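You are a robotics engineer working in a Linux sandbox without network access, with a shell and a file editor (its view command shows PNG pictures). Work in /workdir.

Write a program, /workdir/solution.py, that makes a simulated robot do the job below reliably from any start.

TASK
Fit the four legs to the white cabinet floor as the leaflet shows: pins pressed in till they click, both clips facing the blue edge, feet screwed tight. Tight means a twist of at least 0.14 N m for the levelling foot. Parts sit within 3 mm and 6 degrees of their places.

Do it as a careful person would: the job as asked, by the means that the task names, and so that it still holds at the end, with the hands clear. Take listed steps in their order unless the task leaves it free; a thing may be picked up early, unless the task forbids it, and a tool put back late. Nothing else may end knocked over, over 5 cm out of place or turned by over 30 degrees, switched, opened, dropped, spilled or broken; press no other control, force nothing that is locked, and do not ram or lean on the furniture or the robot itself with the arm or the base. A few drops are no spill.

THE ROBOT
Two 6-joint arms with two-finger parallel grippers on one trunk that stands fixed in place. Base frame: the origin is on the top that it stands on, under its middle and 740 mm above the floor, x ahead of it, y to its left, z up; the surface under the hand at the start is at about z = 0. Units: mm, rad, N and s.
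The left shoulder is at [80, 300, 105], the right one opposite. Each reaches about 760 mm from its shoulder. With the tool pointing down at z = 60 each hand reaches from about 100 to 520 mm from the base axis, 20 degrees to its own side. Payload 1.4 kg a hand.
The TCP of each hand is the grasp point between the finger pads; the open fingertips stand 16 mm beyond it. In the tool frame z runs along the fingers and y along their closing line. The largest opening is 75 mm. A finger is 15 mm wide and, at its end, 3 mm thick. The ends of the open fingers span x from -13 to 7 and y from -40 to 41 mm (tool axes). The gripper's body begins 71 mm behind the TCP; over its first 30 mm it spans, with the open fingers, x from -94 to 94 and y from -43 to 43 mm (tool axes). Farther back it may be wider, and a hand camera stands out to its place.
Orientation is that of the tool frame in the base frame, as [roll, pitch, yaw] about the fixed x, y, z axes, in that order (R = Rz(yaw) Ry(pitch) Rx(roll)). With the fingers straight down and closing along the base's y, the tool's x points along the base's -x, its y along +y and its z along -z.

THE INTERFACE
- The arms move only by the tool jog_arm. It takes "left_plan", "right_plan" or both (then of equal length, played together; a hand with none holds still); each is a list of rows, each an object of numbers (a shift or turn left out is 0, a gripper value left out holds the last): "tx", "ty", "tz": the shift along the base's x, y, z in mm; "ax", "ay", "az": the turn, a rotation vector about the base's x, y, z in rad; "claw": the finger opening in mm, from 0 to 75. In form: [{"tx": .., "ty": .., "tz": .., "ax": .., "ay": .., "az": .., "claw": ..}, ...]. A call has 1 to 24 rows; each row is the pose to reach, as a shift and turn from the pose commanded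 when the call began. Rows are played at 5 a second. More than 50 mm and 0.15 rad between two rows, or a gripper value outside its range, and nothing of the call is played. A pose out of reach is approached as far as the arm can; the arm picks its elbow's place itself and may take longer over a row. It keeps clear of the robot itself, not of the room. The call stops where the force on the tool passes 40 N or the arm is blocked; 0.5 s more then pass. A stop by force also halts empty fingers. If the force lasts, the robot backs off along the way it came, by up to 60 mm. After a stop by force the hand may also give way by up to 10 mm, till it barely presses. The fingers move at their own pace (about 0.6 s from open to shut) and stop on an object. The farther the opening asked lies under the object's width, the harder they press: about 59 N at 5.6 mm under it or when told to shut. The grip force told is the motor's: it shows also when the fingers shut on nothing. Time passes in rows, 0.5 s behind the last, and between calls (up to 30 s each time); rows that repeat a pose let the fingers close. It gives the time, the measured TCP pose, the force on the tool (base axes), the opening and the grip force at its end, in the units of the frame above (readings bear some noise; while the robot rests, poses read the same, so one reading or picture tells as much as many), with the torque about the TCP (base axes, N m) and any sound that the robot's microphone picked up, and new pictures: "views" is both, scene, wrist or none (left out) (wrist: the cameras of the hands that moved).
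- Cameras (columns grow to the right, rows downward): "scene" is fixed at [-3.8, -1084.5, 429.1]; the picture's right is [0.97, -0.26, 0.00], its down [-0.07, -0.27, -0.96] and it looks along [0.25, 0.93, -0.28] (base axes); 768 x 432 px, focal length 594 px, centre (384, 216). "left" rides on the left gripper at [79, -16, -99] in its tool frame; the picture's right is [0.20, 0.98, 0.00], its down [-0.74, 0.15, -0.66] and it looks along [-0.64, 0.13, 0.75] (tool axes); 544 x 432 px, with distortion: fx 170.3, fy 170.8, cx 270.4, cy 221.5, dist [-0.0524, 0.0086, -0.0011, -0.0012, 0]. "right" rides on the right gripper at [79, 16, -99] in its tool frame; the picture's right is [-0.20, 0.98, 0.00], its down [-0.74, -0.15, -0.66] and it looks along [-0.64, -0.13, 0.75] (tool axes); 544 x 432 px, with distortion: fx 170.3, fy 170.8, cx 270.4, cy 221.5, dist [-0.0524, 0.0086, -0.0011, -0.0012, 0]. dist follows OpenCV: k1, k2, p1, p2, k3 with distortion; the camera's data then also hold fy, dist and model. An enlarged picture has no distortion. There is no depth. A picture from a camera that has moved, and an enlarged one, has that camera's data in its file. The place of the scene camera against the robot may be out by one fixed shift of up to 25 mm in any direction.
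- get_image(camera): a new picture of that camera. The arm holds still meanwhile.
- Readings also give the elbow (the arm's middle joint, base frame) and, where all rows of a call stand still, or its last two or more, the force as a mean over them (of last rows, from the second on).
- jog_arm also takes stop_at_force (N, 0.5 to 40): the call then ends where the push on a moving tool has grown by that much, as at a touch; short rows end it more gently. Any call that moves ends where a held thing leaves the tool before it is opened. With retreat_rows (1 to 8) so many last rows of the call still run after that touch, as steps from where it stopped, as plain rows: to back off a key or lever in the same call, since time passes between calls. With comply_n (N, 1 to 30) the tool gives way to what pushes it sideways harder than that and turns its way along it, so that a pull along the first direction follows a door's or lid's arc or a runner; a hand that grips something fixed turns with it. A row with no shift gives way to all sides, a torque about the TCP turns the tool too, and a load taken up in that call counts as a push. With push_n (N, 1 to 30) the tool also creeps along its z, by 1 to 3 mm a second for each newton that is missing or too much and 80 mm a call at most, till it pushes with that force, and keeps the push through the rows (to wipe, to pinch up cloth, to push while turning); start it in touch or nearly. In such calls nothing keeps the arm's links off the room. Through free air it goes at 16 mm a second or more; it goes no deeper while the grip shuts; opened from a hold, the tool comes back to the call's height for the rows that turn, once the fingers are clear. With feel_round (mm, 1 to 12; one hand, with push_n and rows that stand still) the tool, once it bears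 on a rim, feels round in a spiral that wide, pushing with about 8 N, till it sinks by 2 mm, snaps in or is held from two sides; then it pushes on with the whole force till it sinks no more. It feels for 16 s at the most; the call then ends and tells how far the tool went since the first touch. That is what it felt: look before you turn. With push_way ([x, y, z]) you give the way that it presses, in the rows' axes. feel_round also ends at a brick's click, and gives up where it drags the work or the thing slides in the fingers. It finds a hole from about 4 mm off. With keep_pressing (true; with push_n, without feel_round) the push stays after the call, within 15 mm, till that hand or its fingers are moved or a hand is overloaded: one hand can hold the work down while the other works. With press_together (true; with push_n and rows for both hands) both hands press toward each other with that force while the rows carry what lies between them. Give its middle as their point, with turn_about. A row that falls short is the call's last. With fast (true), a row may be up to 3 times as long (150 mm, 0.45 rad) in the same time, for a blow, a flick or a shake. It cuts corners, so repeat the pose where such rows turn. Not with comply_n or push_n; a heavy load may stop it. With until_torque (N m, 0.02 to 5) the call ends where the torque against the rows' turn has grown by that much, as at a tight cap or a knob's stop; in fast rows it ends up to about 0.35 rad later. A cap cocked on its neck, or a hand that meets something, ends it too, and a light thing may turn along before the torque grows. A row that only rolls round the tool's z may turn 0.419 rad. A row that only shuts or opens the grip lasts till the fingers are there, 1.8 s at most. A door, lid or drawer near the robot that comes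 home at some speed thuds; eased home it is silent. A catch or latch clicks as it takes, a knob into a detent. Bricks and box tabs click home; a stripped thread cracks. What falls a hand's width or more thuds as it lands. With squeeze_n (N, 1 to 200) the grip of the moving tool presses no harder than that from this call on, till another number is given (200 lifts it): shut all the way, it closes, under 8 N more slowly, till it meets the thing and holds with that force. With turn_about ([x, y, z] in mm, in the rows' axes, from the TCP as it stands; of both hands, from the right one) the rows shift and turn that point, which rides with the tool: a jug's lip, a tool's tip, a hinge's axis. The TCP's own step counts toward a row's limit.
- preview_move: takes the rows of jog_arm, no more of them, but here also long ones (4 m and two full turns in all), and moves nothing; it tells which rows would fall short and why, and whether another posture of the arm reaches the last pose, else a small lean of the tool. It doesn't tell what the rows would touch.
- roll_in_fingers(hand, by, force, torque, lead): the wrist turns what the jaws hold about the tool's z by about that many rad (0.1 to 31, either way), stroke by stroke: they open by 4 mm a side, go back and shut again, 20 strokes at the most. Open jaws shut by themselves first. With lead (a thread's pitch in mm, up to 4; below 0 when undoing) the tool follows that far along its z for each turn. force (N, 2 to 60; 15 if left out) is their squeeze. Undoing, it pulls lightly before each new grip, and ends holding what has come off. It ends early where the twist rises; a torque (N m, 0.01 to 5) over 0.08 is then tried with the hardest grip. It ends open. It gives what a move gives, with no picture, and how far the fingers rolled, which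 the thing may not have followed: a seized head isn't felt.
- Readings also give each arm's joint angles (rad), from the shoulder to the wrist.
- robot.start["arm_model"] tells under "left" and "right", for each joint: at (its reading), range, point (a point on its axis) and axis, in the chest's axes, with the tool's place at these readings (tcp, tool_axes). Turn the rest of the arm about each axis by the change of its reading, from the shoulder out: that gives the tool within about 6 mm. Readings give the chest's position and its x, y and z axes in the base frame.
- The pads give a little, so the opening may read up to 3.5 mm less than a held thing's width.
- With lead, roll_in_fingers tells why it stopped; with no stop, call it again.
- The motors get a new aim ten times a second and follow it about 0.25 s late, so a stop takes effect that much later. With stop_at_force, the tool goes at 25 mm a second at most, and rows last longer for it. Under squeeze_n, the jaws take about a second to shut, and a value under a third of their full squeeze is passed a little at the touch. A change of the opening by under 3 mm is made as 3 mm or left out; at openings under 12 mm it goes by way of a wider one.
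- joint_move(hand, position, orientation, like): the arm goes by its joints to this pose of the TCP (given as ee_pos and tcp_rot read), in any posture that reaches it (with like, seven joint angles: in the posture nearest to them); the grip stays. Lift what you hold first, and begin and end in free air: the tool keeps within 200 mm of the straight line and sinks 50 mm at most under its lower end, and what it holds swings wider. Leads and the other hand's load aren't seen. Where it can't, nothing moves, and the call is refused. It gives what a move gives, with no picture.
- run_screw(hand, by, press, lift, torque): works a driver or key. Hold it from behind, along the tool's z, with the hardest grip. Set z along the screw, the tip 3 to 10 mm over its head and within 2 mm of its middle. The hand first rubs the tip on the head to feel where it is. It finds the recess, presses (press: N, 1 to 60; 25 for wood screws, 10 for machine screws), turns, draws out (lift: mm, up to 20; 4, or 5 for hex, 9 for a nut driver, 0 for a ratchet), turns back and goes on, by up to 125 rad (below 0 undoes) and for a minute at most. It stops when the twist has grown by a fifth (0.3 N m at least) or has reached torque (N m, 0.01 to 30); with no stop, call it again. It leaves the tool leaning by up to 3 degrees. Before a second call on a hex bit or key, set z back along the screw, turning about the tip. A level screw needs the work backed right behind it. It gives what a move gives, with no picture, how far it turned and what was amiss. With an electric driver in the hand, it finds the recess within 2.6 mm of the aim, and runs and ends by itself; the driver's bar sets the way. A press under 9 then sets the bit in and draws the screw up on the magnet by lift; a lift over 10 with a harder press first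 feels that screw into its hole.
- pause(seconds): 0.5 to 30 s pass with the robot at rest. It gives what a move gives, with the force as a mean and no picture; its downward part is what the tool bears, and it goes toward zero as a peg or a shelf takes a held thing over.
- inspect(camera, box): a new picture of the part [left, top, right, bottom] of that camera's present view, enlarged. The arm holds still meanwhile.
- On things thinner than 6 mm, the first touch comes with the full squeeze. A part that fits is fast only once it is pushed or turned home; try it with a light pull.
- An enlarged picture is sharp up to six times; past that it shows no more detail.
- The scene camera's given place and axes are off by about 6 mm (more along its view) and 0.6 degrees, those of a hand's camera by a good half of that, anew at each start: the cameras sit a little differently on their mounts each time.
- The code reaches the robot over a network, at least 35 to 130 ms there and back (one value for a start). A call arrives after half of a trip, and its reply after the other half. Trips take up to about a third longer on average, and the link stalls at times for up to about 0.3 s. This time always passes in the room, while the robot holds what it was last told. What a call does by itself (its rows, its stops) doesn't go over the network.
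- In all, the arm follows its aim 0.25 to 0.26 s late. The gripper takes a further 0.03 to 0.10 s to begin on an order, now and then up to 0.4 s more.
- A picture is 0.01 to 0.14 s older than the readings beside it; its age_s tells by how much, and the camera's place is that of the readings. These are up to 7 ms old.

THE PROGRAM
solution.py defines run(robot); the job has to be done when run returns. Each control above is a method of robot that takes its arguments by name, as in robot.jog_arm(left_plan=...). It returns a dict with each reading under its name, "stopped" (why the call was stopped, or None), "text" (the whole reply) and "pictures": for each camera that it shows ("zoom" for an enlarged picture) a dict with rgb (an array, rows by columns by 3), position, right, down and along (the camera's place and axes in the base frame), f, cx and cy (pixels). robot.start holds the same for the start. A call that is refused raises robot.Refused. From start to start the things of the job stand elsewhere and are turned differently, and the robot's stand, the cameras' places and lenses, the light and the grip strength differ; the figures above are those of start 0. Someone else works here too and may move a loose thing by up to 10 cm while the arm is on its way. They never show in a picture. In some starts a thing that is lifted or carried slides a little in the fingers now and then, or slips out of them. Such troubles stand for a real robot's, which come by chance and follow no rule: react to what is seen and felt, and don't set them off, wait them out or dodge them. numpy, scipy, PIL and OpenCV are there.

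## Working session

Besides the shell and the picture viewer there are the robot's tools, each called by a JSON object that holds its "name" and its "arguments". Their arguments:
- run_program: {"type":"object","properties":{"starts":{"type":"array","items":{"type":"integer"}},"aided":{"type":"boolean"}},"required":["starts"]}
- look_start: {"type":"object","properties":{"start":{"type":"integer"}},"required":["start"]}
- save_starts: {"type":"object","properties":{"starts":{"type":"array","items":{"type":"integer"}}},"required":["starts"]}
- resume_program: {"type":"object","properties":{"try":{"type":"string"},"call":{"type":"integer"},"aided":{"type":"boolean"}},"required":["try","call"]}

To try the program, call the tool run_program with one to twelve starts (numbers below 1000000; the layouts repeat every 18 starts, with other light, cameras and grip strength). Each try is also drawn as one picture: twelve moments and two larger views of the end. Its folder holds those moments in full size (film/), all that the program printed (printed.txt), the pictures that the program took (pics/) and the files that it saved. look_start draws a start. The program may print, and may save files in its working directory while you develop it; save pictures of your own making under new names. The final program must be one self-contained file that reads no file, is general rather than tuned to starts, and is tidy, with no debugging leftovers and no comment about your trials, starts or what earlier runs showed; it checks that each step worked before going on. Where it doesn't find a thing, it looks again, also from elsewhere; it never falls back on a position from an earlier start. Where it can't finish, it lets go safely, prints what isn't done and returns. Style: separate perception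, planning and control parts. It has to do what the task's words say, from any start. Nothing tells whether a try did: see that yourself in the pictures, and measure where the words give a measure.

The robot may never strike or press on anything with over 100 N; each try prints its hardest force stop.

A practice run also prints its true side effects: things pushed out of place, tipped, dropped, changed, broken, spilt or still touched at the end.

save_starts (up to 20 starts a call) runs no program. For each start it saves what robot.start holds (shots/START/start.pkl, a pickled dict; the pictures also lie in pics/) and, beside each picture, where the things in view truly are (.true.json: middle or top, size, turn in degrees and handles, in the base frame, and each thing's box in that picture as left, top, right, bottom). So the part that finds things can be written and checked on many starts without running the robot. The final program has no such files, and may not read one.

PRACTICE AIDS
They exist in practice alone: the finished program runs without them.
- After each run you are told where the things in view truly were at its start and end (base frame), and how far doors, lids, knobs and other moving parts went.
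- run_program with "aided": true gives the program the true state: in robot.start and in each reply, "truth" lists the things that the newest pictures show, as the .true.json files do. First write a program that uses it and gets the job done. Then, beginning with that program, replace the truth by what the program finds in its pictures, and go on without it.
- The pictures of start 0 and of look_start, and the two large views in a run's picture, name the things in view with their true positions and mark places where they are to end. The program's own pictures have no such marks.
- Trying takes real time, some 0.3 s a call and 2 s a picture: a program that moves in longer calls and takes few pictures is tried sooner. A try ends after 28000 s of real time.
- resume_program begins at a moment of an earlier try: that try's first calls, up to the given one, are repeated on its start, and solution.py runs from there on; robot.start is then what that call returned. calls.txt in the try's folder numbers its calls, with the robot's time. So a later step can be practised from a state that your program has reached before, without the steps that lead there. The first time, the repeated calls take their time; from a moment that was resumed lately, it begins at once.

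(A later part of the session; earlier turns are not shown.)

```bash
cd /workdir; cat src/10_geometry.py src/20_shapes.py
```

```text
"""Fit four legs to a cabinet floor: sockets, pins, tubes, toe kick clips and levelling feet."""

import contextlib
import copy
import functools
import itertools
from dataclasses import dataclass, replace

import cv2
import numpy as np
from scipy.ndimage import distance_transform_edt, gaussian_filter1d
from scipy.optimize import linear_sum_assignment
from scipy.sparse import coo_matrix
from scipy.sparse.csgraph import dijkstra
from scipy.spatial import cKDTree
from scipy.spatial.transform import Rotation

# ======================================================================================
# Geometry
# ======================================================================================

UP = np.array([0.0, 0.0, 1.0])
TOOL_DOWN = np.diag([-1.0, 1.0, -1.0])
LEVER = 200.0  # mm per rad, to weigh turns against shifts


def turn(vector):
    return Rotation.from_rotvec(vector).as_matrix()


def turn_vector(matrix):
    return Rotation.from_matrix(matrix).as_rotvec()


def pose(rotation=np.eye(3), position=(0.0, 0.0, 0.0)):
    rotation, position = np.asarray(rotation, float), np.asarray(position, float)
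    out = np.zeros(np.broadcast_shapes(rotation.shape[:-2], position.shape[:-1]) + (4, 4))
    out[..., :3, :3], out[..., :3, 3], out[..., 3, 3] = rotation, position, 1.0
    return out


def upright(position, yaw=0.0):
    return pose(turn(np.multiply.outer(yaw, UP)), position)


def shifted(frame, shift):
    return pose(frame[..., :3, :3], frame[..., :3, 3] + np.asarray(shift, float))


def nudged(frame, step):
    """The frame shifted by step[:3] and turned about its origin by step[3:] / LEVER."""
    return pose(turn(step[3:] / LEVER) @ frame[:3, :3], frame[:3, 3] + step[:3])


def difference(a, b):
    """The step that nudges frame b onto frame a."""
    spin = turn_vector(a[..., :3, :3] @ np.swapaxes(b[..., :3, :3], -1, -2))
    return np.concatenate([a[..., :3, 3] - b[..., :3, 3], LEVER * spin], -1)


def carry(frame, points):
    return points @ np.swapaxes(frame[..., :3, :3], -1, -2) + frame[..., None, :3, 3]


def inverse(frame):
    return np.linalg.inv(frame)


def length(vectors):
    return np.linalg.norm(vectors, axis=-1)


def unit(vectors):
    return vectors / (length(vectors)[..., None] + 1e-12)


def gap_to_segment(points, start, end):
    run = end - start
    along = np.clip(((points - start) * run).sum(-1) / (run * run).sum(-1), 0, 1)
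    return length(points - start - along[..., None] * run)


def orthonormal(matrix):
    u, _, v = np.linalg.svd(matrix)
    return u @ v


def yaw_of(frame):
    return np.arctan2(frame[1, 0] - frame[0, 1], frame[0, 0] + frame[1, 1])


def tilt_of(frame):
    return np.arccos(np.clip(frame[..., 2, 2], -1, 1))


def bearing(vectors):
    return np.arctan2(vectors[..., 1], vectors[..., 0])


def wrapped(angle):
    return (angle + np.pi) % (2 * np.pi) - np.pi


def hand_axes(yaw, lean=0.0):
    """Fingers down, closing level; a positive lean swings the wrist toward the camera's side."""
    yaw, lean = np.broadcast_arrays(yaw, lean)
    return Rotation.from_euler("ZY", np.stack([yaw, -lean], -1)).as_matrix() @ TOOL_DOWN


def in_batches(function, rows, size):
    return np.concatenate([function(batch) for batch in np.array_split(rows, 1 + len(rows) // size)])


def gauss_newton(residual, x, rounds, step=1e-3):
    for _ in range(rounds):
        r = residual(x)
        jacobian = np.stack([(residual(x + step * e) - r) / step for e in np.eye(len(x))], 1)
        x = x - np.linalg.lstsq(jacobian, r, rcond=None)[0]
    return x


class Kinematics:
    """One arm's chain, with the corrections that turn its readings into true poses."""

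    JOINTS = [0, 1, 3, 4, 5, 6]
    STIFFNESS = np.array([80.0, 80, 80, 10, 10, 10])  # N m per rad
    # Joint offsets, sag per N m, camera mount, stand: expected values and their spread.
    EXPECTED = np.array([0, 0.5, 1.1, 0, 0, 0] + [0.1, 0, 1.9, 2.2] + [0] * 6 + [0, 0, 0, 0, -2.2, 0])
    SPREAD = np.array([2.5, 1.5, 2, 10, 8, 10] + [0.1, 0.1, 0.6, 0.6] + [2.3] * 3 + [1.1] * 3
                      + [18, 10, 3, 0.8, 0.6, 0.4])

    def __init__(self, start, side):
        model, chest = start["arm_model"][side], np.array(start["chest position"], float)
        self.sign = 1.0 if side == "left" else -1.0
        self.home = np.array(model["at"])[self.JOINTS]
        self.limits = np.array(model["range"])[self.JOINTS]
        self.points = np.array(model["point"])[self.JOINTS] + chest
        self.axes = unit(np.array(model["axis"])[self.JOINTS])
        self.tool = pose(orthonormal(np.array(model["tool_axes"]).T), np.array(model["tcp"]) + chest)
        self.base = self.points[0, :2]
        self.cross = np.cross(self.axes[:, None], np.eye(3)).transpose(0, 2, 1)
        s = self.sign
        view = np.array([[0.204 * s, 0.979, 0], [-0.738, 0.153 * s, -0.657], [-0.643, 0.134 * s, 0.754]])
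        self.nominal_mount = pose(orthonormal(view.T), [79, -16 * s, -99])
        self.set_errors(self.EXPECTED)

    def set_errors(self, errors):
        self.errors = errors
        self.mount = nudged(self.nominal_mount, errors[10:16])
        self.stand = nudged(pose(position=self.points[0]), errors[16:]) @ pose(position=-self.points[0])

    def links(self, q):
        """How each link is displaced from its place at the start, for joint angles q."""
        angle = (np.asarray(q) - self.home)[..., None, None]
        spin = np.eye(3) + np.sin(angle) * self.cross + (1 - np.cos(angle)) * (self.cross @ self.cross)
        out = pose(spin, self.points - (spin @ self.points[..., None])[..., 0])
        for i in range(1, 6):
            out[..., i, :, :] = out[..., i - 1, :, :] @ out[..., i, :, :]
        return out

    def joint_lines(self, links):
        spin = links[..., :3, :3]
        return ((spin @ self.points[..., None])[..., 0] + links[..., :3, 3],
                (spin @ self.axes[..., None])[..., 0])

    def bent(self, q):
        """The angles that the joints truly stand at when they read q."""
        links = self.links(q)
        p, a = self.joint_lines(links)
        tcp = (links[..., 5, :, :] @ self.tool)[..., :3, 3]
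        centres = np.stack([(p[..., 1, :] + p[..., 2, :]) / 2, (p[..., 2, :] + p[..., 3, :]) / 2,
                            p[..., 4, :], 0.7 * p[..., 5, :] + 0.3 * tcp], -2)
        borne = np.array([[1.4, 1, 0.45, 1], [0, 1, 0.45, 1], [0, 0, 0.45, 1], [0, 0, 0, 1]]) * 9.81e-3
        moment = borne @ centres - borne.sum(1)[:, None] * p[..., 1:5, :]
        out = q + self.errors[:6] / LEVER
        out[..., 1:5] += (np.cross(moment, -UP) * a[..., 1:5, :]).sum(-1) * self.errors[6:10] / LEVER
        return out

    def read_pose(self, q):
        return self.links(q)[..., 5, :, :] @ self.tool

    def true_links(self, q):
        return self.stand @ self.links(self.bent(q))

    def true_pose(self, q):
        return self.true_links(q)[..., 5, :, :] @ self.tool

    def strain(self, q, force, point):
        """How far the joints' aim must lie beyond their reading for a point of the tool to push down with a force."""
        links = self.true_links(q)
        p, a = self.joint_lines(links)
        arms = carry(links[..., 5, :, :] @ self.tool, point[None]) - p
        return (np.cross(arms, -force * UP) * a).sum(-1) / 1000 / self.STIFFNESS

    def room(self, q):
        """How far (rad) the joints are from their ends, less a margin."""
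        return np.minimum(np.minimum(q - self.limits[:, 0], self.limits[:, 1] - q).min(-1), q[..., 2] - 0.4) - 0.025

    def toward(self, q, goal):
        """One Newton step of the joints toward read poses, and by how much these were missed before."""
        links = self.links(q)
        p, a = self.joint_lines(links)
        now = links[..., 5, :, :] @ self.tool
        miss = difference(goal, now)
        jac = np.concatenate([np.cross(a, now[..., None, :3, 3] - p), LEVER * a], -1)
        step = np.linalg.solve(jac @ np.swapaxes(jac, -1, -2) + np.eye(6), jac @ miss[..., None])
        return q + np.clip(step[..., 0], -0.2, 0.2), length(miss)

    def solve(self, targets):
        """Joint readings for true tool poses, and the room left to the joints' ends (rad; below 0 if out of reach)."""
        goal = inverse(self.stand) @ np.asarray(targets).reshape(-1, 4, 4)
        q = self._closed_form(goal)
        for _ in range(3):
            q, miss = self.toward(q, goal)
        q = 2 * q - self.bent(q)
        shape = np.shape(targets)[:-2]
        return q.reshape(shape + (6,)), np.where(miss < 1.0, self.room(q), -1.0).reshape(shape)

    def _closed_form(self, goal):
        """Elbow-up angles for a turret, three parallel joints and a two-axis wrist."""
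        p, a = self.points, self.axes
        centre = p[5] + a[5] * ((p[4] - p[5]) @ a[5])
        motion = goal @ inverse(self.tool)
        wrist = carry(motion, centre[None])[:, 0]
        swing = wrapped(bearing(wrist[:, :2] - self.base) - bearing(centre[:2] - self.base))
        axes = np.stack([a[1], a[4], np.cross(a[1], a[4])], 1)
        rest = axes.T @ turn(-swing[:, None] * UP) @ motion[:, :3, :3] @ axes
        pitch, side, roll = Rotation.from_matrix(rest).as_euler("XYZ").T

        def flat(point):
            return np.hypot(*(point[..., :2] - self.base).T) + 1j * point[..., 2]

        upper, fore = flat(p[2]) - flat(p[1]), flat(p[3]) - flat(p[2])
        span = flat(wrist) - (flat(centre) - flat(p[3])) * np.exp(-1j * pitch) - flat(p[1])
        far = np.clip(np.abs(span), 60, abs(upper) + abs(fore) - 1)
        lift = np.arccos(np.clip((far ** 2 + abs(upper) ** 2 - abs(fore) ** 2) / (2 * far * abs(upper)), -1, 1))
        new_upper = abs(upper) * np.exp(1j * (np.angle(span) + lift))
        first, second = -np.angle(new_upper / upper), -np.angle((span - new_upper) / fore)
        return self.home + np.stack([swing * a[0, 2], first, second - first, pitch - second, side,
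                                     roll * np.sign(axes[:, 2] @ a[5])], 1)


# ======================================================================================
# Shapes of the things and of the hand
# ======================================================================================

BOARD_HALF, BOARD_TOP, BLUE_FROM, HOLE_RADIUS = 135.0, 18.0, -124.25, 10.5
HOLES = np.array([[-85.0, -85, 0], [-85, 85, 0], [85, -85, 0], [85, 85, 0]])  # the first two at the blue edge
GREEN, WHITE, GREY, DARK, BLUE, YELLOW, OTHER = (1 << bit for bit in range(7))


def ring(radius, height, count=16):
    angle = np.arange(count) * 2 * np.pi / count
    return np.stack([radius * np.cos(angle), radius * np.sin(angle), np.full(count, float(height))], 1)


def lattice(*lines):
    return np.array(list(itertools.product(*map(np.atleast_1d, lines))), float)


def box_corners(low, high):
    return lattice(*zip(low, high))


class Board:
    """The top of the cabinet floor; its blue edge lies toward -x."""

    patches = [(lattice((-112, -40, 40, 120), (-120, -40, 40, 120), BOARD_TOP), WHITE),
               (lattice(-130, np.linspace(-120, 120, 9), 16), BLUE),
               (np.vstack([lattice((-160, 165), (-80, 80), 0), lattice((-80, 80), (-160, 160), 0)]), GREEN | DARK)]
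    hulls = [box_corners((-BOARD_HALF - 2, -BOARD_HALF, 0), (BOARD_HALF, BOARD_HALF, BOARD_TOP))]

    def __init__(self):
        along = np.linspace(-0.96, 0.96, 60)[:, None]
        middle, half = (BOARD_HALF + BLUE_FROM) / 2, (BOARD_HALF - BLUE_FROM) / 2
        sides = [((BLUE_FROM, 0), (0, BOARD_HALF), (-1, 0)), ((BOARD_HALF, 0), (0, BOARD_HALF), (1, 0)),
                 ((middle, BOARD_HALF), (half, 0), (0, 1)), ((middle, -BOARD_HALF), (half, 0), (0, -1))]
        points = [a + along * b for a, b, _ in sides] + [(hole + ring(HOLE_RADIUS, 0, 20))[:, :2] for hole in HOLES]
        darker = [np.tile(n, (60, 1)) for _, _, n in sides] + [-ring(1, 0, 20)[:, :2] for _ in HOLES]
        self.points = np.c_[np.vstack(points), np.full(sum(map(len, points)), BOARD_TOP)]
        self.darker = np.c_[np.vstack(darker), np.zeros(len(self.points))]
        self.painted = (np.arange(len(self.points)) < 60) | (np.arange(len(self.points)) >= 240)

    def contours(self, eye):
        """Points on the edges that show from the eye, their tangents, and the way to the darker side."""
        shows = self.painted | (((eye - self.points) * self.darker).sum(1) < 0)
        return self.points[shows], np.cross(UP, self.darker[shows]), self.darker[shows]


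class Hole:
    """One hole of the cabinet floor, about its own axis."""

    def contours(self, eye):
        out = ring(1, 0, 90)
        return out * HOLE_RADIUS + UP * BOARD_TOP, np.cross(UP, out), -out


class Leaflet:
    """The sheet that leans back behind the work, about the middle of its lower edge."""

    HALF, SLOPE = 210.0, 297.0 * np.array([np.sin(0.5), 0, np.cos(0.5)])
    patches = [(lattice(0, np.linspace(-200, 200, 6), 0) + SLOPE * 0.04, WHITE),
               (lattice(0, (-202, 202), 0) + SLOPE * 0.3, WHITE),
               (lattice(-9, np.linspace(-190, 190, 6), 0), GREEN),
               (lattice((0, 25), (-220, 220), 0), GREEN | DARK)]
    hulls = [lattice(0, (-HALF, HALF), 0).repeat(2, 0) + np.outer([0, 1, 0, 1], SLOPE)]

    def contours(self, eye):
        along, side = np.linspace(0.03, 0.97, 40)[:, None], np.array([0, self.HALF, 0])
        points = np.vstack([side * (2 * along - 1), side + along * self.SLOPE, along * self.SLOPE - side])
        return (points, unit(np.repeat([side, self.SLOPE, self.SLOPE], 40, 0)),
                unit(np.repeat([-self.SLOPE, side, -side], 40, 0)))


class Turned:
    """A round part. Its section runs counter-clockwise in (radius, height); marks are changes of colour."""

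    def __init__(self, section, marks=(), solids=(), plates=()):
        self.section = np.array(section, float)
        self.marks, self.solids, self.plates = marks, solids, plates
        self.radius, self.height = self.section.max(0)
        self.spacing = min(1.5, self.radius / 10)
        self.hulls = [np.vstack([ring(r, low), ring(r, high)]) for r, low, high in solids]
        self.hulls += [box_corners(*plate) for plate in plates]
        self.corners = np.vstack(self.hulls or [ring(self.radius, self.height)])
        filled = np.zeros((int(self.height * 8) + 9, int(self.radius * 8) + 9), np.uint8)
        cv2.fillPoly(filled, [np.round(self.section * 8 + 4).astype(np.int32)], 1)
        filled[:, :4] = filled[:, 4:5]
        self.filled = cv2.erode(filled, np.ones((3, 3), np.uint8)) > 0

    def contains(self, points):
        r = np.clip(np.hypot(points[..., 0], points[..., 1]) * 8 + 4.5, 0, self.filled.shape[1] - 1).astype(int)
        z = np.clip(points[..., 2] * 8 + 4.5, 0, self.filled.shape[0] - 1).astype(int)
        inside = self.filled[z, r]
        for low, high in self.plates:
            inside |= ((points > np.add(low, 0.2)) & (points < np.subtract(high, 0.2))).all(-1)
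        return inside

    def hides(self, points, eye):
        steps = np.r_[0.6:6:0.6, 6:max(self.height, 2 * self.radius) * 1.3:1.5]
        return self.contains(points[:, None] + unit(eye - points)[:, None] * steps[:, None]).any(1)

    def contours(self, eye):
        v, spacing = self.section, self.spacing
        run = np.roll(v, -1, 0) - v
        normal = unit(np.c_[run[:, 1], -run[:, 0]])
        far = np.hypot(eye[0], eye[1])
        points, tangents = [], []
        for i, (r, z) in enumerate(v):
            (nr, nz), (pr, pz) = normal[i], normal[i - 1]
            if r > 0:
                out = ring(1, 0, max(16, int(2 * np.pi * r / spacing)))
                toward = out @ eye - r
                faces, before = nr * toward + nz * (eye[2] - z) > 0, pr * toward + pz * (eye[2] - z) > 0
                keep = (faces != before) & (pr * nz - pz * nr > 0) | faces & before & (i in self.marks)
                points.append(out[keep] * r + UP * z)
                tangents.append(np.cross(UP, out[keep]))
            graze = (r - nz * (eye[2] - z) / nr) / max(far, 1e-6) if nr > 0.2 else 2
            count = int(np.hypot(*run[i]) / spacing)
            if abs(graze) < 1 and count > 1:
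                line = v[i] + run[i] * ((np.arange(count) + 0.5) / count)[:, None]
                for angle in bearing(eye) + np.arccos(graze) * np.array([-1, 1]):
                    frame = np.array([[np.cos(angle), np.sin(angle), 0], UP])
                    points.append(line @ frame)
                    tangents.append(np.tile(unit(run[i]) @ frame, (count, 1)))
        for low, high in self.plates[:1]:
            self._plate_outline(np.array(low, float), np.array(high, float), eye, spacing, points, tangents)
        points, tangents = np.vstack(points), np.vstack(tangents)
        shows = ~self.hides(points, eye)
        return points[shows], tangents[shows], np.zeros((shows.sum(), 3))

    @staticmethod
    def _plate_outline(low, high, eye, spacing, points, tangents):
        for axis, a, b in ((0, 1, 2), (1, 0, 2), (2, 0, 1)):
            for at_a, at_b in itertools.product((low, high), repeat=2):
                faces = [eye[k] < low[k] if at is low else eye[k] > high[k] for k, at in ((a, at_a), (b, at_b))]
                if faces[0] != faces[1]:
                    line = np.arange(low[axis] + spacing, high[axis] - spacing / 2, spacing)
                    edge = np.zeros((len(line), 3))
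                    edge[:, axis], edge[:, a], edge[:, b] = line, at_a[a], at_b[b]
                    points.append(edge)
                    tangents.append(np.tile(np.eye(3)[axis], (len(line), 1)))


class ClipPlate:
    """The plate of a clip without its ring."""

    def contours(self, eye):
        points, tangents, darker = CLIP.shape.contours(eye)
        keep = points[:, 0] < -CLIP.shape.radius - 2
        return points[keep], tangents[keep], darker[keep]


@dataclass(eq=False)
class Kind:
    """A kind of part. Heights are those of its lowest point, above the table."""
    name: str
    shape: Turned
    patches: list  # points of the standing part and around it, with the colours that they show
    colours: int
    tilts: tuple  # degrees, at which it comes to rest when it has fallen over
    holes: tuple  # the legs that get one
    width: float  # between the fingers
    hold: float  # where the pads take it, above its lowest point
    clear: float  # as it just passes over the leg
    entry: float  # as it meets the mouth that it goes into
    seat: float  # when it is home
    top: float  # the opening that sets the fingertips on its top
    host: "Kind" = None
    rest: float = 0.0  # as it is laid out

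    def bounds(self, margin):
        """Points around the part, however it is turned about its axis, a margin outside it."""
        radius = length(self.shape.corners[:, :2]).max() + margin
        return np.vstack([ring(radius, -margin / 2), ring(radius, self.shape.height + margin / 2)])

    def standing(self, places):
        """The part's pose as it stands at places of a surface, or in its rack."""
        return upright(places * [1, 1, 0] + UP * self.rest if self.rest else places)

    def resting(self, tilt):
        """The part's pose as it lies at a tilt, with its middle above the origin."""
        spin = turn([0, tilt, 0])
        return pose(spin, [-spin[0, 2] * self.shape.height / 2, 0, -(self.shape.corners @ spin[2]).min()])

    @property
    def heap(self):
        """Patches for the part as it lies any way round, about the place under its middle."""
        radius, far = self.shape.radius, np.hypot(self.shape.radius, self.shape.height / 2)
        return [(np.vstack([ring(0.45 * radius, 0.8 * radius, 8), [0, 0, 0.8 * radius]]), self.colours),
                (ring(far + 6, 0, 12), (GREEN | WHITE | GREY | BLUE | OTHER) & ~self.colours)]


BOARD, HOLE, LEAFLET = Board(), Hole(), Leaflet()
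SOCKET = Kind(
    "socket",
    Turned([(4.3, 0), (9, 0), (10, 1), (10, 11), (28, 11), (28, 15), (27, 16), (21.6, 16), (21.6, 34.1), (20.7, 35),
            (18.3, 35), (16.5, 33.2), (16.5, 16), (6, 16), (4.3, 14.3)],
           marks=range(5, 15), solids=[(10, 0, 11), (28, 11, 16), (21.6, 16, 35)]),
    [(np.vstack([ring(19, 35, 6), ring(25, 16, 6), ring(0, 25, 1)]), DARK), (ring(35, 0, 10), GREEN | WHITE)],
    colours=DARK, tilts=(31.5, 108.5, 180), holes=(0, 1, 2, 3),
    width=43.2, hold=28, clear=18, entry=18, seat=7, top=36)
PIN = Kind(
    "pin",
    Turned([(0, 0), (3, 0), (4, 1), (4, 14), (8, 14), (8, 28), (8.25, 29), (8.25, 42), (8, 43), (7, 44), (0, 44)],
           marks=(9,), solids=[(4, 0, 14), (8.25, 14, 44)]),
    [(lattice(0, 0, (20, 30, 40)), YELLOW), (ring(15, 40, 6), GREEN | WHITE | GREY | DARK | OTHER)],
    colours=YELLOW, tilts=(90,), holes=(0, 1, 2, 3),
    width=16.5, hold=38, clear=42, entry=23, seat=9, top=0, host=SOCKET, rest=5)
TUBE = Kind(
    "tube",
    Turned([(12.4, 0), (15, 0), (16, 1), (16, 72.2), (16, 79), (15, 80), (13.6, 80), (12.4, 78.8), (12.4, 71.8)],
           marks=(3, 5, 6, 7, 8), solids=[(16, 0, 80)]),
    [(lattice(0, 0, (5, 25, 45, 60)), DARK), (ring(14, 79, 8), GREY), (ring(25, 0, 8), GREEN | WHITE)],
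    colours=DARK, tilts=(90,), holes=(0, 1, 2, 3),
    width=32, hold=58, clear=53, entry=42, seat=23, top=26, host=SOCKET)
CLIP = Kind(
    "clip",
    Turned([(16.6, 0.8), (20.6, 0.8), (20.6, 13.1), (16.6, 13.1)], marks=(2, 3), solids=[(20.6, 0, 14)],
           plates=[((-30, -20.8, -0.2), (-26.3, 20.8, 13)), ((-26.3, -5.5, 0.8), (-19.5, 5.5, 13))]),
    [(ring(18.6, 12, 10), GREY | DARK), (ring(4, 0, 3), GREEN | WHITE), (ring(38, 0, 8), GREEN | WHITE)],
    colours=GREY | DARK, tilts=(), holes=(0, 1),
    width=41.2, hold=11.5, clear=103, entry=102.2, seat=41.5, top=36, host=TUBE)
FOOT = Kind(
    "foot",
    Turned([(0, 0), (10, 0), (11.5, 1.5), (11.5, 26), (24.9, 26), (24.9, 37.1), (23.9, 38.1), (20, 38.1), (20, 38.5),
            (0, 38.5)], marks=(8,), solids=[(11.5, 0, 26), (25, 26, 38.5)]),
    [(ring(15, 38.5, 6), GREY | WHITE), (ring(24, 35, 8), DARK), (ring(33, 0, 8), GREEN | WHITE)],
    colours=GREY | DARK, tilts=(61.5, 90, 180), holes=(0, 1, 2, 3),
    width=49.8, hold=31, clear=103, entry=103, seat=78.7, top=0, host=TUBE)
KINDS = (SOCKET, PIN, TUBE, CLIP, FOOT)  # in the leaflet's order

PIN_HEAD = Turned([(0, 15)] + [(8, 15)] + PIN.shape.section[5:].tolist(), marks=(5,))  # what shows of it in a hole
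TUBE_OVER_CLIP = [np.vstack([ring(16, 32), ring(16, 80)])]
CLIP_FACE = 30.0  # from the ring's axis to the outside of its plate
CLIP_RING, CLIP_PLATE = Turned(CLIP.shape.section, CLIP.shape.marks), ClipPlate()
SOUGHT = {PIN: PIN_HEAD, CLIP: CLIP_RING}  # by which these are found when upright
THREAD_START, THREAD_PITCH = 88.0, 3.0  # a foot's height as its thread takes, and its travel in a turn
RACK_RADIUS, RACK_TOP = 31.0, 20.0  # the pins' rack about each pin
RACK = [np.vstack([ring(RACK_RADIUS, 0), ring(RACK_RADIUS, RACK_TOP)])]
ARM_BASE = [box_corners((-38, -102, 0), (38, 102, 15)), np.vstack([ring(38, 0), ring(38, 70)])]

PAD = np.array([0.0, 0.0, 8.0])  # the middle between the finger pads, in the tool frame
FINGERTIPS = np.array([0.0, 0.0, 16.0])
# A finger by its sections in the tool frame: z, rear x, front x, thickness.
FINGER = np.array([[16, -6, 7, 3], [0, -15, 7, 6], [-20, -30, 8, 12], [-40, -56, 9, 20], [-55, -94, 10, 26],
                   [-71, -94, 10, 26]], float)


def finger_sections(gap, side):
    return np.array([[(x, side * (gap / 2 + y), z) for x in (rear, front) for y in (0, thick)]
                     for z, rear, front, thick in FINGER])


def hand_hulls(gap):
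    """Convex pieces of the hand as its own camera sees it, in the tool frame."""
    hulls = [box_corners((-94, -45, -101), (10, 45, -66)), box_corners((-74, -30, -170), (-14, 30, -101))]
    for cuts in (finger_sections(gap, -1), finger_sections(gap, 1)):
        hulls += [np.vstack(pair) for pair in zip(cuts, cuts[1:])]
    return hulls


def hand_cloud(gap, sign):
    """Balls (x, y, z, radius) in the tool frame that stand for the hand's surface."""
    points = [lattice(np.linspace(-94, 10, 6), np.linspace(-45, 45, 5), -66), lattice((-94, 10), (-45, 0, 45), -101)]
    for cuts in (finger_sections(gap, -1), finger_sections(gap, 1)):
        points += [np.linspace(a, b, 4, endpoint=False).reshape(-1, 3) for a, b in zip(cuts[:4], cuts[1:5])]
        points += [cuts[4], cuts[5]]
    points = np.vstack(points)
    balls = [(85, -16 * sign, -105, 19), (60, -10 * sign, -118, 16), (30, 0, -112, 18), (-44, 0, -130, 34),
             (-44, 0, -190, 62)]
    return np.vstack([np.c_[points, np.zeros(len(points))], balls])
```

```bash
cd /workdir; cat src/30_vision.py src/40_scene.py
```

```text
# ======================================================================================
# Perception
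# ======================================================================================

class View:
    """A picture of a hand's camera, with that camera's true pose."""

    def __init__(self, picture, kinematics, q):
        self.kinematics, self.q = kinematics, q
        self.image = picture["rgb"]
        self.size = np.array(self.image.shape[1::-1])
        self.focal = np.array([picture["f"], picture.get("fy", picture["f"])])
        self.centre = np.array([picture["cx"], picture["cy"]]) - 0.5
        self.lens = np.array(picture.get("dist", np.zeros(5)), float)
        self.hidden = np.zeros(self.image.shape[:2], np.uint8)
        self.colours = None
        self.relocate()

    def relocate(self):
        """Work out the camera's pose from the arm's newest calibration."""
        self.hand = self.kinematics.true_pose(self.q)
        self.camera = self.hand @ self.kinematics.mount

    def distance(self, frame):
        return length(frame[..., :3, 3] - self.camera[:3, 3])

    def project(self, points):
        local = (points - self.camera[:3, 3]) @ self.camera[:3, :3]
        depth = np.maximum(local[..., 2], 0.3 * length(local) + 1e-6)
        x, y = local[..., 0] / depth, local[..., 1] / depth
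        k1, k2, p1, p2 = self.lens[:4]
        r2 = x * x + y * y
        gain = 1 + k1 * r2 + k2 * r2 * r2
        return self.centre + self.focal * np.stack([x * gain + 2 * p1 * x * y + p2 * (r2 + 2 * x * x),
                                                    y * gain + p1 * (r2 + 2 * y * y) + 2 * p2 * x * y], -1)

    def scale(self, point):
        """Pixels per mm at the point."""
        return self.focal[0] / max(30.0, (point - self.camera[:3, 3]) @ self.camera[:3, 2])

    def ahead(self, points):
        return unit(points - self.camera[:3, 3]) @ self.camera[:3, 2] > 0.3

    def without(self, things, margin):
        """The view less the pixels that these (frame, convex pieces) cover, and margin mm around them."""
        view = copy.copy(self)
        view.hidden = self.hidden.copy()
        for frame, hulls in things:
            for hull in hulls:
                points = carry(frame, hull)
                points = ((points[:, None] + points) / 2).reshape(-1, 3) if len(hull) <= 8 else points
                if self.ahead(points).any():
                    outline = cv2.convexHull(np.round(self.project(points)).astype(np.int32))
                    cv2.fillPoly(view.hidden, [outline], 1)
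                    cv2.polylines(view.hidden, [outline], True, 1, 1 + int(2 * margin * self.scale(points.mean(0))))
        return view

    def shows(self, pixels, border=4):
        inside = ((pixels > border) & (pixels < self.size - 1 - border)).all(-1)
        return inside & (self.at(self.hidden, pixels) == 0)

    def at(self, layer, pixels):
        index = np.clip(pixels + 0.5, 0, self.size - 1).astype(int)
        return layer[index[..., 1], index[..., 0]]

    def outline(self, shape, frame):
        """The shape's edges that should show: points in its frame, pixels, normals, and whether these point to dark."""
        points, tangents, darker = shape.contours(carry(inverse(frame), self.camera[None, :3, 3])[0])
        pixels = self.project(carry(frame, points))
        run = unit(self.project(carry(frame, points + 0.1 * tangents)) - pixels)
        normals = np.c_[-run[:, 1], run[:, 0]]
        sign = np.sign(((self.project(carry(frame, points + 0.1 * darker)) - pixels) * normals).sum(1))
        normals[sign < 0] *= -1
        keep = self.shows(pixels)
        return points[keep], pixels[keep], normals[keep], sign[keep] != 0

    def edges(self, pixels, normals, signed, reach):
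        """How far along each normal the best edge lies, and how distinct it is (0 to 1)."""
        steps = np.arange(-reach - 2.5, reach + 2.51, 0.5)
        image, colours = self.image.astype(np.float32), 0
        for aside in (-1, 0, 1):
            grid = (pixels + aside * normals[:, ::-1] * [-1, 1])[:, None] + steps[:, None] * normals[:, None]
            colours = colours + cv2.remap(image, grid.astype(np.float32), None, cv2.INTER_LINEAR,
                                          borderMode=cv2.BORDER_REPLICATE) / 3
        slope = 2 * gaussian_filter1d(colours, 1.5, axis=1, order=1)[:, 4:-4]
        strength = np.where(signed[:, None], np.maximum(-slope[..., 0], 0), np.sqrt((slope ** 2).mean(-1)))
        before, middle, after = strength[:, :-2], strength[:, 1:-1], strength[:, 2:]
        contrast = middle / (colours.mean(-1)[:, 5:-5] + 30)
        peaks = contrast * ((middle >= before) & (middle > after))
        best = (np.sqrt(peaks) * np.exp(-0.5 * (steps[5:-5] / reach) ** 2)).argmax(1)
        row = np.arange(len(best))
        a, b, c = before[row, best], middle[row, best], after[row, best]
        offset = steps[5:-5][best] + np.clip(0.25 * (a - c) / np.minimum(a - 2 * b + c, -1e-6), -0.5, 0.5)
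        return offset, np.clip((peaks[row, best] - 0.02) / 0.08, 0, 1)

    def edge_field(self, width):
        """The picture's structure tensor, blurred over so many pixels."""
        smooth = cv2.GaussianBlur(np.log(self.image.astype(np.float32) + 30), None, width)
        slopes = np.stack([cv2.Sobel(smooth, -1, 1, 0), cv2.Sobel(smooth, -1, 0, 1)], -1) * np.float32(width / 8)
        slopes[self.hidden > 0] = 0
        return np.einsum("...ca,...cb->...ab", slopes, slopes) / 3

    def scores(self, shape, frame, candidates, field):
        """How much more of the shape's outline lies on edges than would by chance, for poses near the frame."""
        points, _, normals, _ = self.outline(shape, frame)
        every = max(1, len(points) // 120)

        def score(frames):
            seen = self.at(field, self.project(carry(frames, points[::every])))
            across = np.einsum("...pab,pa,pb->...p", seen, normals[::every], normals[::every])
            along = np.maximum(seen[..., 0, 0] + seen[..., 1, 1] - across, 0)
            match = np.sqrt(np.clip((np.sqrt(np.abs(across)) - np.sqrt(along)) / 0.15, 0, 1))
            return (match - Fit.CHANCE).sum(-1) * every

        return in_batches(score, candidates, 600)


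class Fit:
    """A shape's pose, fitted to the edges of some views. spread: its prior root covariance, as steps of nudged()."""

    CHANCE, ENOUGH = 0.3, 0.45  # shares of an outline on edges: where there is no such thing, and to count as seen

    def __init__(self, shape, views, prior, spread, start=None, reaches=(4, 3, 2, 1.5, 1.5)):
        self.frame = prior if start is None else start
        stiffness = np.linalg.inv(spread @ spread.T)
        self.support, self.count, self.information = 0.0, 0, np.zeros((6, 6))
        for reach in reaches:
            found = [self._matches(shape, view, reach) for view in views]
            jac, miss, weight = (np.concatenate(column) for column in zip(*found))
            if len(miss) < 12:
                self.support, self.count = 0.0, 0
                break
            step, off, width = np.zeros(6), difference(self.frame, prior), max(0.45, reach / 4)
            for _ in range(4):
                trust = weight / (1 + ((miss - jac @ step) / width) ** 2) ** 1.5
                self.information = (jac.T * trust) @ jac / (1.5 * width) ** 2
                step = np.linalg.solve(self.information + stiffness,
                                       (jac.T * trust) @ miss / (1.5 * width) ** 2 - stiffness @ off)
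            self.frame = nudged(self.frame, step)
            agree = np.minimum(1, 2 * weight) * (np.abs(miss - jac @ step) < 0.8)
            self.support, self.count = agree.mean(), agree.sum()
        self.doubt = np.sqrt(np.diag(np.linalg.inv(self.information + stiffness)))

    @property
    def merit(self):
        return self.count * (1 - self.CHANCE / max(self.support, 0.01))

    def convinces(self, count):
        return self.support >= self.ENOUGH and self.count >= count

    def _matches(self, shape, view, reach):
        points, pixels, normals, signed = view.outline(shape, self.frame)
        if not len(points):
            return np.zeros((0, 6)), np.zeros(0), np.zeros(0)
        miss, weight = view.edges(pixels, normals, signed, reach)
        moved = np.stack([view.project(carry(nudged(self.frame, 0.01 * e), points)) for e in np.eye(6)], -1)
        return ((moved - pixels[..., None]) * normals[..., None]).sum(1) / 0.01, miss, weight


def spread(shift, tilt, yaw=0.01, axes=np.eye(3)):
    """Root covariance of a pose: mm along the axes, degrees about the first two and about the third."""
    out = np.zeros((6, 6))
    out[:3, :3] = axes * shift
    out[3:, 3:] = axes * np.radians(np.r_[np.broadcast_to(tilt, 2), yaw]) * LEVER
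    return out


def around(frame, ways, step):
    """The poses on a grid about the frame; each of the ways is a step of nudged() that reaches to the grid's end."""
    lines = [np.linspace(-1, 1, 1 + 2 * int(np.ceil(length(way[:3]) / step + length(way[3:]) / 6)))
             for way in ways]
    steps = np.stack(np.meshgrid(*lines), -1).reshape(-1, len(ways)) @ np.array(ways)
    return pose(turn(steps[:, 3:] / LEVER) @ frame[:3, :3], frame[:3, 3] + steps[:, :3])


def locate(shape, view, priors, doubt, ways, step=0.8):
    """The best of several fits, begun at the likeliest poses of grids about one or more priors."""
    priors, starts = np.reshape(priors, (-1, 4, 4)), []
    field = view.edge_field(max(1.0, 0.56 * step * view.scale(priors[0, :3, 3])))
    for prior in priors:
        candidates = around(prior, ways, step)
        scores = view.scores(shape, prior, candidates, field)
        for _ in range(3 if len(priors) == 1 else 1):
            starts.append((scores.max(), prior, candidates[scores.argmax()]))
            scores[length(difference(candidates, starts[-1][2]) * [1, 1, 1, 0.2, 0.2, 0.2]) < 1.3] = -np.inf
    reaches = np.maximum(step * np.array([5, 3.7, 2.5, 1.5, 0]), 1.5)
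    return max((Fit(shape, [view], prior, doubt, start, reaches)
                for _, prior, start in sorted(starts, key=lambda start: -start[0])[:8]), key=lambda fit: fit.merit)


def colour_classes(image):
    """What each pixel of a wide picture looks like; the grey gripper at its lower edge gives the white balance."""
    light = np.log(cv2.GaussianBlur(image.astype(np.float32), None, 0.7) + 4)
    tint = np.stack([light[..., 1] - light[..., 0], light[..., 1] - light[..., 2]], -1)
    rows, columns = image.shape[:2]
    tint -= np.median(tint[-rows // 8:, columns * 4 // 9:columns * 5 // 9].reshape(-1, 2), 0)
    cool, warm, light = tint[..., 0], tint[..., 1], light.mean(-1)
    green = (cool > 0.06) & (warm > 0.04) & (warm < 0.45)
    light -= np.percentile(light[green], 60) if green.sum() > 2000 else np.median(light)
    plain = (np.abs(cool) < 0.16) & (np.abs(warm) < 0.25)
    return np.select([(warm > 0.85) & (cool > -0.35), (cool > 0.2) & (warm < 0), green & (light > -0.85),
                      light < -0.55, plain & (light > 0.25), plain],
                     [YELLOW, BLUE, GREEN, DARK, WHITE, GREY], OTHER).astype(np.uint8)


def likeness(views, patches, frames):
    """How well the colours seen agree with a thing's patches (0 to 1), for each frame; near views count more."""
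    def score(frames):
        weights = np.array([view.distance(frames) ** -3.0 for view in views])
        total = np.ones(len(frames))
        for points, colours in patches:
            agree, seen, points = [], [], carry(frames, points)
            for view in views:
                pixels = view.project(points)
                shows = view.shows(pixels, 1)
                agree.append((shows & (view.at(view.colours, pixels) & colours > 0)).mean(-1))
                seen.append(shows.mean(-1))
            unseen = 0.15 * (weights * (np.array(seen) > 0)).max(0) + 1e-12
            total *= (weights * agree).sum(0) / ((weights * seen).sum(0) + unseen)
        return total ** (1 / len(patches))

    return in_batches(score, frames, 3000)


def likeliest(views, patches, frames):
    scores = likeness(views, patches, frames)
    return frames[scores.argmax()], scores.max()


def table_grid(low, high, step, yaws=0.0):
    grid = lattice(np.arange(low[0], high[0] + 0.1, step), np.arange(low[1], high[1] + 0.1, step), yaws)
    return upright(grid * [1, 1, 0], grid[:, 2])


def board_guesses(views, frames, count):
    """Some distinct frames at which the colours look most like the floor; its thin blue edge is made to look broad."""
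    views = [copy.copy(view) for view in views]
    for view in views:
        view.colours = view.colours | cv2.dilate(view.colours & BLUE, np.ones((17, 17)))
    scores = likeness(views, BOARD.patches, frames)
    for _ in range(count):
        if scores.max() > 0.4:
            best = frames[scores.argmax()]
            scores[length(frames[:, :2, 3] - best[:2, 3]) + 120 * length(frames[:, :2, 0] - best[:2, 0]) < 36] = 0
            yield best


def find_board(view, near):
    """The cabinet floor near a pose, in one wide picture; None if it doesn't show well."""
    guesses = board_guesses([view], near @ table_grid((-56, -56), (56, 56), 8, np.radians(np.arange(-15, 16, 5))), 3)
    for guess in itertools.chain([near], guesses):
        for reaches in (12, 8, 5, 3, 2, 2), (25, 17, 12, 8, 5, 3, 2, 2):
            fit = Fit(BOARD, [view], guess, spread(25, 4, 5), reaches=reaches)
            if fit.support > 0.8 and fit.count > 90 and fit.doubt.max() < 4:
                return fit
    return None


def seek_board(views):
    """The pose of the cabinet floor, sought all over the table in wide pictures; None if it isn't found."""
    eye = np.mean([view.camera[:2, 3] for view in views], 0)
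    for guess in board_guesses(views, table_grid(eye - 500, eye + 500, 20, np.radians(np.arange(0, 360, 12))), 6):
        for view in views:
            fit = find_board(view, guess)
            if fit and likeness([view], BOARD.patches, fit.frame[None])[0] > 0.6:
                return upright(fit.frame[:3, 3] * [1, 1, 0], yaw_of(fit.frame))
    return None


def find_leaflet(views, board):
    """The leaflet, which faces the robot from behind the floor."""
    frames = upright(board[:3, 3]) @ table_grid((140, -240), (300, 240), 12, np.radians(np.arange(-20, 21, 4)))
    best = likeliest(views, LEAFLET.patches, frames)[0]
    frames = best @ table_grid((-12, -20), (12, 20), 4, np.radians(np.arange(-4, 5)))
    best = likeliest(views, LEAFLET.patches, frames)[0]
    return Fit(LEAFLET, views, best, spread([5, 5, 0.1], [0.01, 1], 1.5, best[:3, :3]), reaches=(4, 3, 2)).frame


def find_plate(view, ring_fit):
    """A clip, given the fit of its ring: the turn at which its plate shows. Unconvincing if it shows at none."""
    if not ring_fit.convinces(25):
        return ring_fit
    turns = ring_fit.frame @ upright(np.zeros(3), np.radians(np.arange(0, 360, 10)))
    plate = locate(CLIP_PLATE, view, turns, spread(0.4, 0.7, 5), [np.r_[0, 0, 0, UP * LEVER * 0.09]])
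    if not plate.convinces(18):
        return Fit(CLIP.shape, [], plate.frame, spread(1, 1), reaches=())
    return Fit(CLIP.shape, [view], plate.frame, spread(1, 0.7, 3))


def find_resting(kind, view, near, reach):
    """A loose part within reach mm of a pose."""
    ways = list(np.eye(6)[:2] * reach)
    if tilt_of(near) > 0.1:
        return locate(kind.shape, view, near, spread([reach, reach, 2], 3, 4), ways + [np.eye(6)[5] * LEVER * 0.06])
    fit = locate(SOUGHT.get(kind, kind.shape), view, near, spread([reach, reach, 1.5], 0.5), ways)
    return find_plate(view, fit) if kind is CLIP else fit


def find_astray(kind, view, place):
    """The pose of a part near a place, standing, fallen over or leaning on something; None if none shows."""
    standing = [upright(place)] + [kind.standing(place)] * (kind.rest > 0)
    best = max((find_resting(kind, view, near, 28) for near in standing), key=lambda fit: fit.merit)
    for tilts, step in (kind.tilts, 5), (range(12, 125, 16), 10):
        if kind.tilts and not (step > 5 and best.convinces(50)):
            priors = [upright(place, np.radians(np.arange(0, 360, 360 if tilt == 180 else step)))
                      @ kind.resting(np.radians(tilt)) for tilt in tilts]
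            fit = locate(kind.shape, view, np.concatenate(priors), spread([12, 12, 6], 6, 6), np.eye(6)[:2] * 16, 1.6)
            if fit.support > Fit.ENOUGH + 0.1 and fit.merit > best.merit:
                best = fit
    return tidied(kind, best.frame) if best.convinces(50) else None


def find_on_leg(kind, view, near):
    """A part on a leg, at about the place and height of a pose; a clip at any turn."""
    reach = np.array([6.4, 6.4, 4 if kind is CLIP else 10])
    fit = locate(SOUGHT.get(kind, kind.shape), view, near, spread(0.75 * reach, 1), np.eye(6)[:3] * reach[:, None])
    return find_plate(view, fit) if kind is CLIP else fit


def find_held(kind, view, grip, reach, swings=(0,)):
    """A part between the fingers, within reach mm of where grip (its pose in the tool frame) has it.

    swings: the angles (degrees) by which it may have turned about the pads.
    """
    axes = view.hand[:3, :3]
    ways = [np.r_[axis * far, 0, 0, 0] for axis, far in zip(axes.T, (reach, 1.5, reach))]
    doubt = spread([reach, 1.5, reach], 1, 3 if kind is CLIP else 0.01, (view.hand @ grip)[:3, :3])
    doubt[:3, :3] = axes * [reach, 1.5, reach]
    doubt = np.c_[doubt, np.r_[0, 0, 0, axes[:, 1] * np.radians(min(reach / 2, 3)) * LEVER]]
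    swung = pose(turn(np.outer(np.radians(swings), [0, 1, 0])), PAD) @ pose(position=-PAD)
    return locate(kind.shape, view, view.hand @ swung @ grip, doubt, ways, 0.8 if len(swings) == 1 else 1.5)


def tidied(kind, frame):
    """A measured pose, less the turn of a round part about its axis and any slight tilt."""
    tilt = tilt_of(frame)
    if kind is CLIP:
        return upright(frame[:3, 3], yaw_of(frame))
    if tilt < 0.1:
        return upright(frame[:3, 3])
    if tilt > np.pi - 0.15:
        return pose(TOOL_DOWN, frame[:3, 3])
    return upright(frame[:3, 3], bearing(frame[:3, 2])) @ pose(turn([0, tilt, 0]))


def sighting(view, fit):
    """A fit of the floor as evidence on the arm: its pose in the camera, and a weight for steps away from it."""
    lever = np.eye(6)
    lever[:3, 3:] = np.cross(fit.frame[:3, 3] - view.camera[:3, 3], np.eye(3)) / LEVER
    covariance = np.linalg.inv(fit.information + 1e-4 * np.eye(6)) + 0.4 ** 2 * lever @ lever.T
    return view.q, inverse(view.camera) @ fit.frame, np.linalg.inv(np.linalg.cholesky(covariance))


def calibrate(kinematics, sightings, board, board_known):
    """Fit the arm's errors to its sightings of the floor. Returns the floor's pose."""
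    q, seen, weights = map(np.array, zip(*sightings))
    count = len(kinematics.errors)

    def placed(x):
        return upright([x[-3], x[-2], 0], x[-1] / LEVER)

    def residual(x):
        kinematics.set_errors(x[:count])
        miss = difference(kinematics.true_pose(q) @ kinematics.mount @ seen, placed(x))
        return np.r_[(weights @ miss[..., None]).ravel(), (x[:count] - kinematics.EXPECTED) / kinematics.SPREAD,
                     (x[count:] - first[count:]) * (10.0 if board_known else 1e-3)]

    first = np.r_[kinematics.errors, board[:2, 3], yaw_of(board) * LEVER]
    best = gauss_newton(residual, first, 4)
    kinematics.set_errors(best[:count])
    return placed(best)


@dataclass(eq=False)
class Part:
    kind: Kind
    frame: np.ndarray

    @property
    def place(self):
        return self.frame[:3, 3]

    @property
    def middle(self):
        return self.place + self.frame[:3, 2] * self.kind.shape.height / 2

    @property
    def tilt(self):
        return tilt_of(self.frame)

    @property
    def solid(self):
        return self.frame, self.kind.shape.hulls

    @property
    def posts(self):
        """Upright cylinders (x, y, radius, top) that contain the part."""
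        lean, out = np.sin(self.tilt), []
        for radius, low, high in self.kind.shape.solids:
            heights = np.linspace(high, low, 2 + int((high - low) * lean / 10) if self.tilt else 1)
            out += [(x, y, radius, z + radius * lean) for x, y, z in carry(self.frame, np.outer(heights, UP))]
        if self.kind is CLIP:
            out += [(x, y, 4.5, z) for x, y, z in carry(self.frame, lattice(-28, np.linspace(-18, 18, 6), 13))]
        return out


class Ground:
    """The table from above: where it was seen bare, and where something stands that isn't known."""

    LOW, CELL, SIZE = np.array([-200.0, -900.0]), 4.0, (250, 450)
    POINTS = lattice(LOW[0] + CELL * np.arange(SIZE[0]), LOW[1] + CELL * np.arange(SIZE[1]), 0)

    def __init__(self, views, earlier=None):
        bare, seen = np.zeros((2, len(self.POINTS)), bool) if earlier is None else earlier.record.copy()
        for view in views:
            pixels = view.project(self.POINTS)
            shows = view.shows(pixels, 1) & view.ahead(self.POINTS)
            seen |= shows
            bare |= shows & (view.at(view.colours, pixels) == GREEN)
        self.record, self.bare = np.array([bare, seen]), bare.reshape(self.SIZE)
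        strange = cv2.morphologyEx((seen & ~bare).reshape(self.SIZE).astype(np.uint8), cv2.MORPH_OPEN, np.ones((4, 4)))
        self.depth = self.CELL * (distance_transform_edt(strange) - distance_transform_edt(1 - strange))

    def at(self, layer, points):
        index = np.clip((points[..., :2] - self.LOW) / self.CELL + 0.5, 0, np.subtract(self.SIZE, 1)).astype(int)
        return layer[index[..., 0], index[..., 1]]


class Scene:
    """What is known of the things on the table."""

    TALLEST = 80.0  # of what lies about, apart from leaflets

    def __init__(self, bases):
        self.bases = bases
        self.board = self.leaflet = self.ground = None
        self.earlier = None  # the ground as it was mapped before the first search
        self.astray = set()  # the kinds of which a part has left its place
        self.loose, self.racks = [], []
        self.shunned = []  # the hand's poses in which the present step has gone wrong
        self.fitted = [{} for _ in HOLES]  # for each leg, the height of each kind of part on it

    def on_leg(self, hole, height):
        return self.board @ pose(position=HOLES[hole] + UP * height)

    def leg(self, hole):
        return [Part(kind, self.on_leg(hole, height)) for kind, height in self.fitted[hole].items()]

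    def parts(self, but_leg=None):
        return self.loose + [part for hole in range(len(HOLES)) if hole != but_leg for part in self.leg(hole)]

    def open_holes(self, kind):
        return [hole for hole in kind.holes if kind not in self.fitted[hole]]

    def lacking(self, kind):
        return len(self.open_holes(kind)) - sum(part.kind is kind for part in self.loose)

    def add(self, part):
        self.loose.append(part)
        if part.kind is PIN and not part.tilt and self.on_surface(part.place[None])[0, 2] == 0:
            self.racks.append(part.place * [1, 1, 0])

    def over_board(self, points):
        return (np.abs(carry(inverse(self.board), points)[:, :2]) < BOARD_HALF).all(1)

    def on_surface(self, points):
        """The points of the table, the floor or the pins' rack that lie under the given ones."""
        raised = self.over_board(points)
        for rack in self.racks:
            raised |= length(points[:, :2] - rack[:2]) < RACK_RADIUS - 6
        return np.c_[points[:, :2], BOARD_TOP * raised]

    def grounded(self, kind, frame):
        """A measured pose, at the height of the surface that the part must be lying on."""
        above = np.array([0, kind.rest, BOARD_TOP]) - carry(frame, kind.shape.corners)[:, 2].min()
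        return shifted(frame, UP * np.clip(min(above, key=abs), -4, 4))

    def fixtures(self):
        """The leaflet and the arms' bases, as (frame, convex pieces)."""
        return [(self.leaflet, LEAFLET.hulls)] + [(upright([*base, 0]), ARM_BASE) for base in self.bases]

    def map_ground(self, views):
        known = self.fixtures() + [(upright(place), RACK) for place in self.racks] + [(self.board, BOARD.hulls)]
        known += [part.solid for part in self.parts()]
        self.ground = Ground([view.without(known, 6) for view in views], self.earlier)

    def unhidden(self, view, frame, but=None, but_leg=None):
        """The view less the parts that stand nearer to the camera than the frame."""
        def far(place):
            return length(place[:2] - view.camera[:2, 3])

        return view.without([part.solid for part in self.parts(but_leg)
                             if part is not but and far(part.place) < far(frame[:3, 3])], 2)

    def has_room(self, kind, places):
        """Whether the middle of a part could be above each of the places, by all that is known to be there."""
        free = np.ones(len(places), bool)
        for base in self.bases:
            free &= (np.abs(places[:, :2] - base) > (45, 108)).any(1)
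        for part in self.parts():
            free &= length(places[:, :2] - part.middle[:2]) > 0.8 * (kind.shape.radius + part.kind.shape.radius)
        return free

    def is_new(self, part):
        return all(length(part.middle - other.middle) > 0.5 * (part.kind.shape.radius + other.kind.shape.radius)
                   for other in self.parts())

    def within_reach(self, places):
        return (places[:, 0] > self.bases[:, 0].min() - 20) & (length(places[:, None, :2] - self.bases).min(1) < 620)

    def in_plain_view(self, view, part, within):
        clear, pixels = self.unhidden(view, part.frame, but=part), view.project(carry(part.frame, part.kind.bounds(2)))
        return view.distance(part.frame) < within and clear.shows(pixels, 15).all()

    def looks_right(self, view, part):
        frames = part.frame @ table_grid((-4, -4), (4, 4), 2)
        return likeliest([self.unhidden(view, part.frame, but=part)], part.kind.patches, frames)[1] > 0.6

    def unexplained(self, views):
        return [view.without(self.fixtures() + [part.solid for part in self.parts()], 1.5) for view in views]

    def hints(self, views, kind, places):
        """How well the colours agree with a part at each of the places; one that went astray may have fallen over."""
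        scores = likeness(views, kind.patches, kind.standing(places))
        return np.maximum(scores, likeness(views, kind.heap, upright(places))) if kind in self.astray else scores

    def proposals(self, views, kind, centre):
        """Places about a centre where the colours hint at one more part of a kind, the likeliest first."""
        views = self.unexplained(views)
        ground = Ground(views)
        points = self.on_surface(Ground.POINTS[length(Ground.POINTS - centre) < 470])
        clear = ground.bare | self.over_board(Ground.POINTS).reshape(Ground.SIZE)
        roomy = ground.at(cv2.blur(clear.astype(np.float32), (27, 27)), points)
        near_something = ground.at(cv2.erode(ground.bare.astype(np.uint8), np.ones((11, 11))), points) == 0
        keep = (roomy > 0.25) & near_something & self.has_room(kind, points) & self.within_reach(points)
        if kind in self.astray:
            keep &= self.earlier.at(self.earlier.depth, points) < 8
        points, found = points[keep], []
        scores = self.hints(views, kind, points) * np.minimum(1, 0.5 + roomy[keep])
        scores -= np.maximum(0, length(points - centre) - 330) / 700
        if kind in self.astray:
            scores += 0.2 * np.exp(-length((points - centre)[:, :2]) / 60)
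        while len(points) and scores.max() > 0.45 and len(found) < 12:
            found.append(points[scores.argmax()])
            scores[length(points - found[-1]) < 1.5 * kind.shape.radius + 8] = 0
        return found
```

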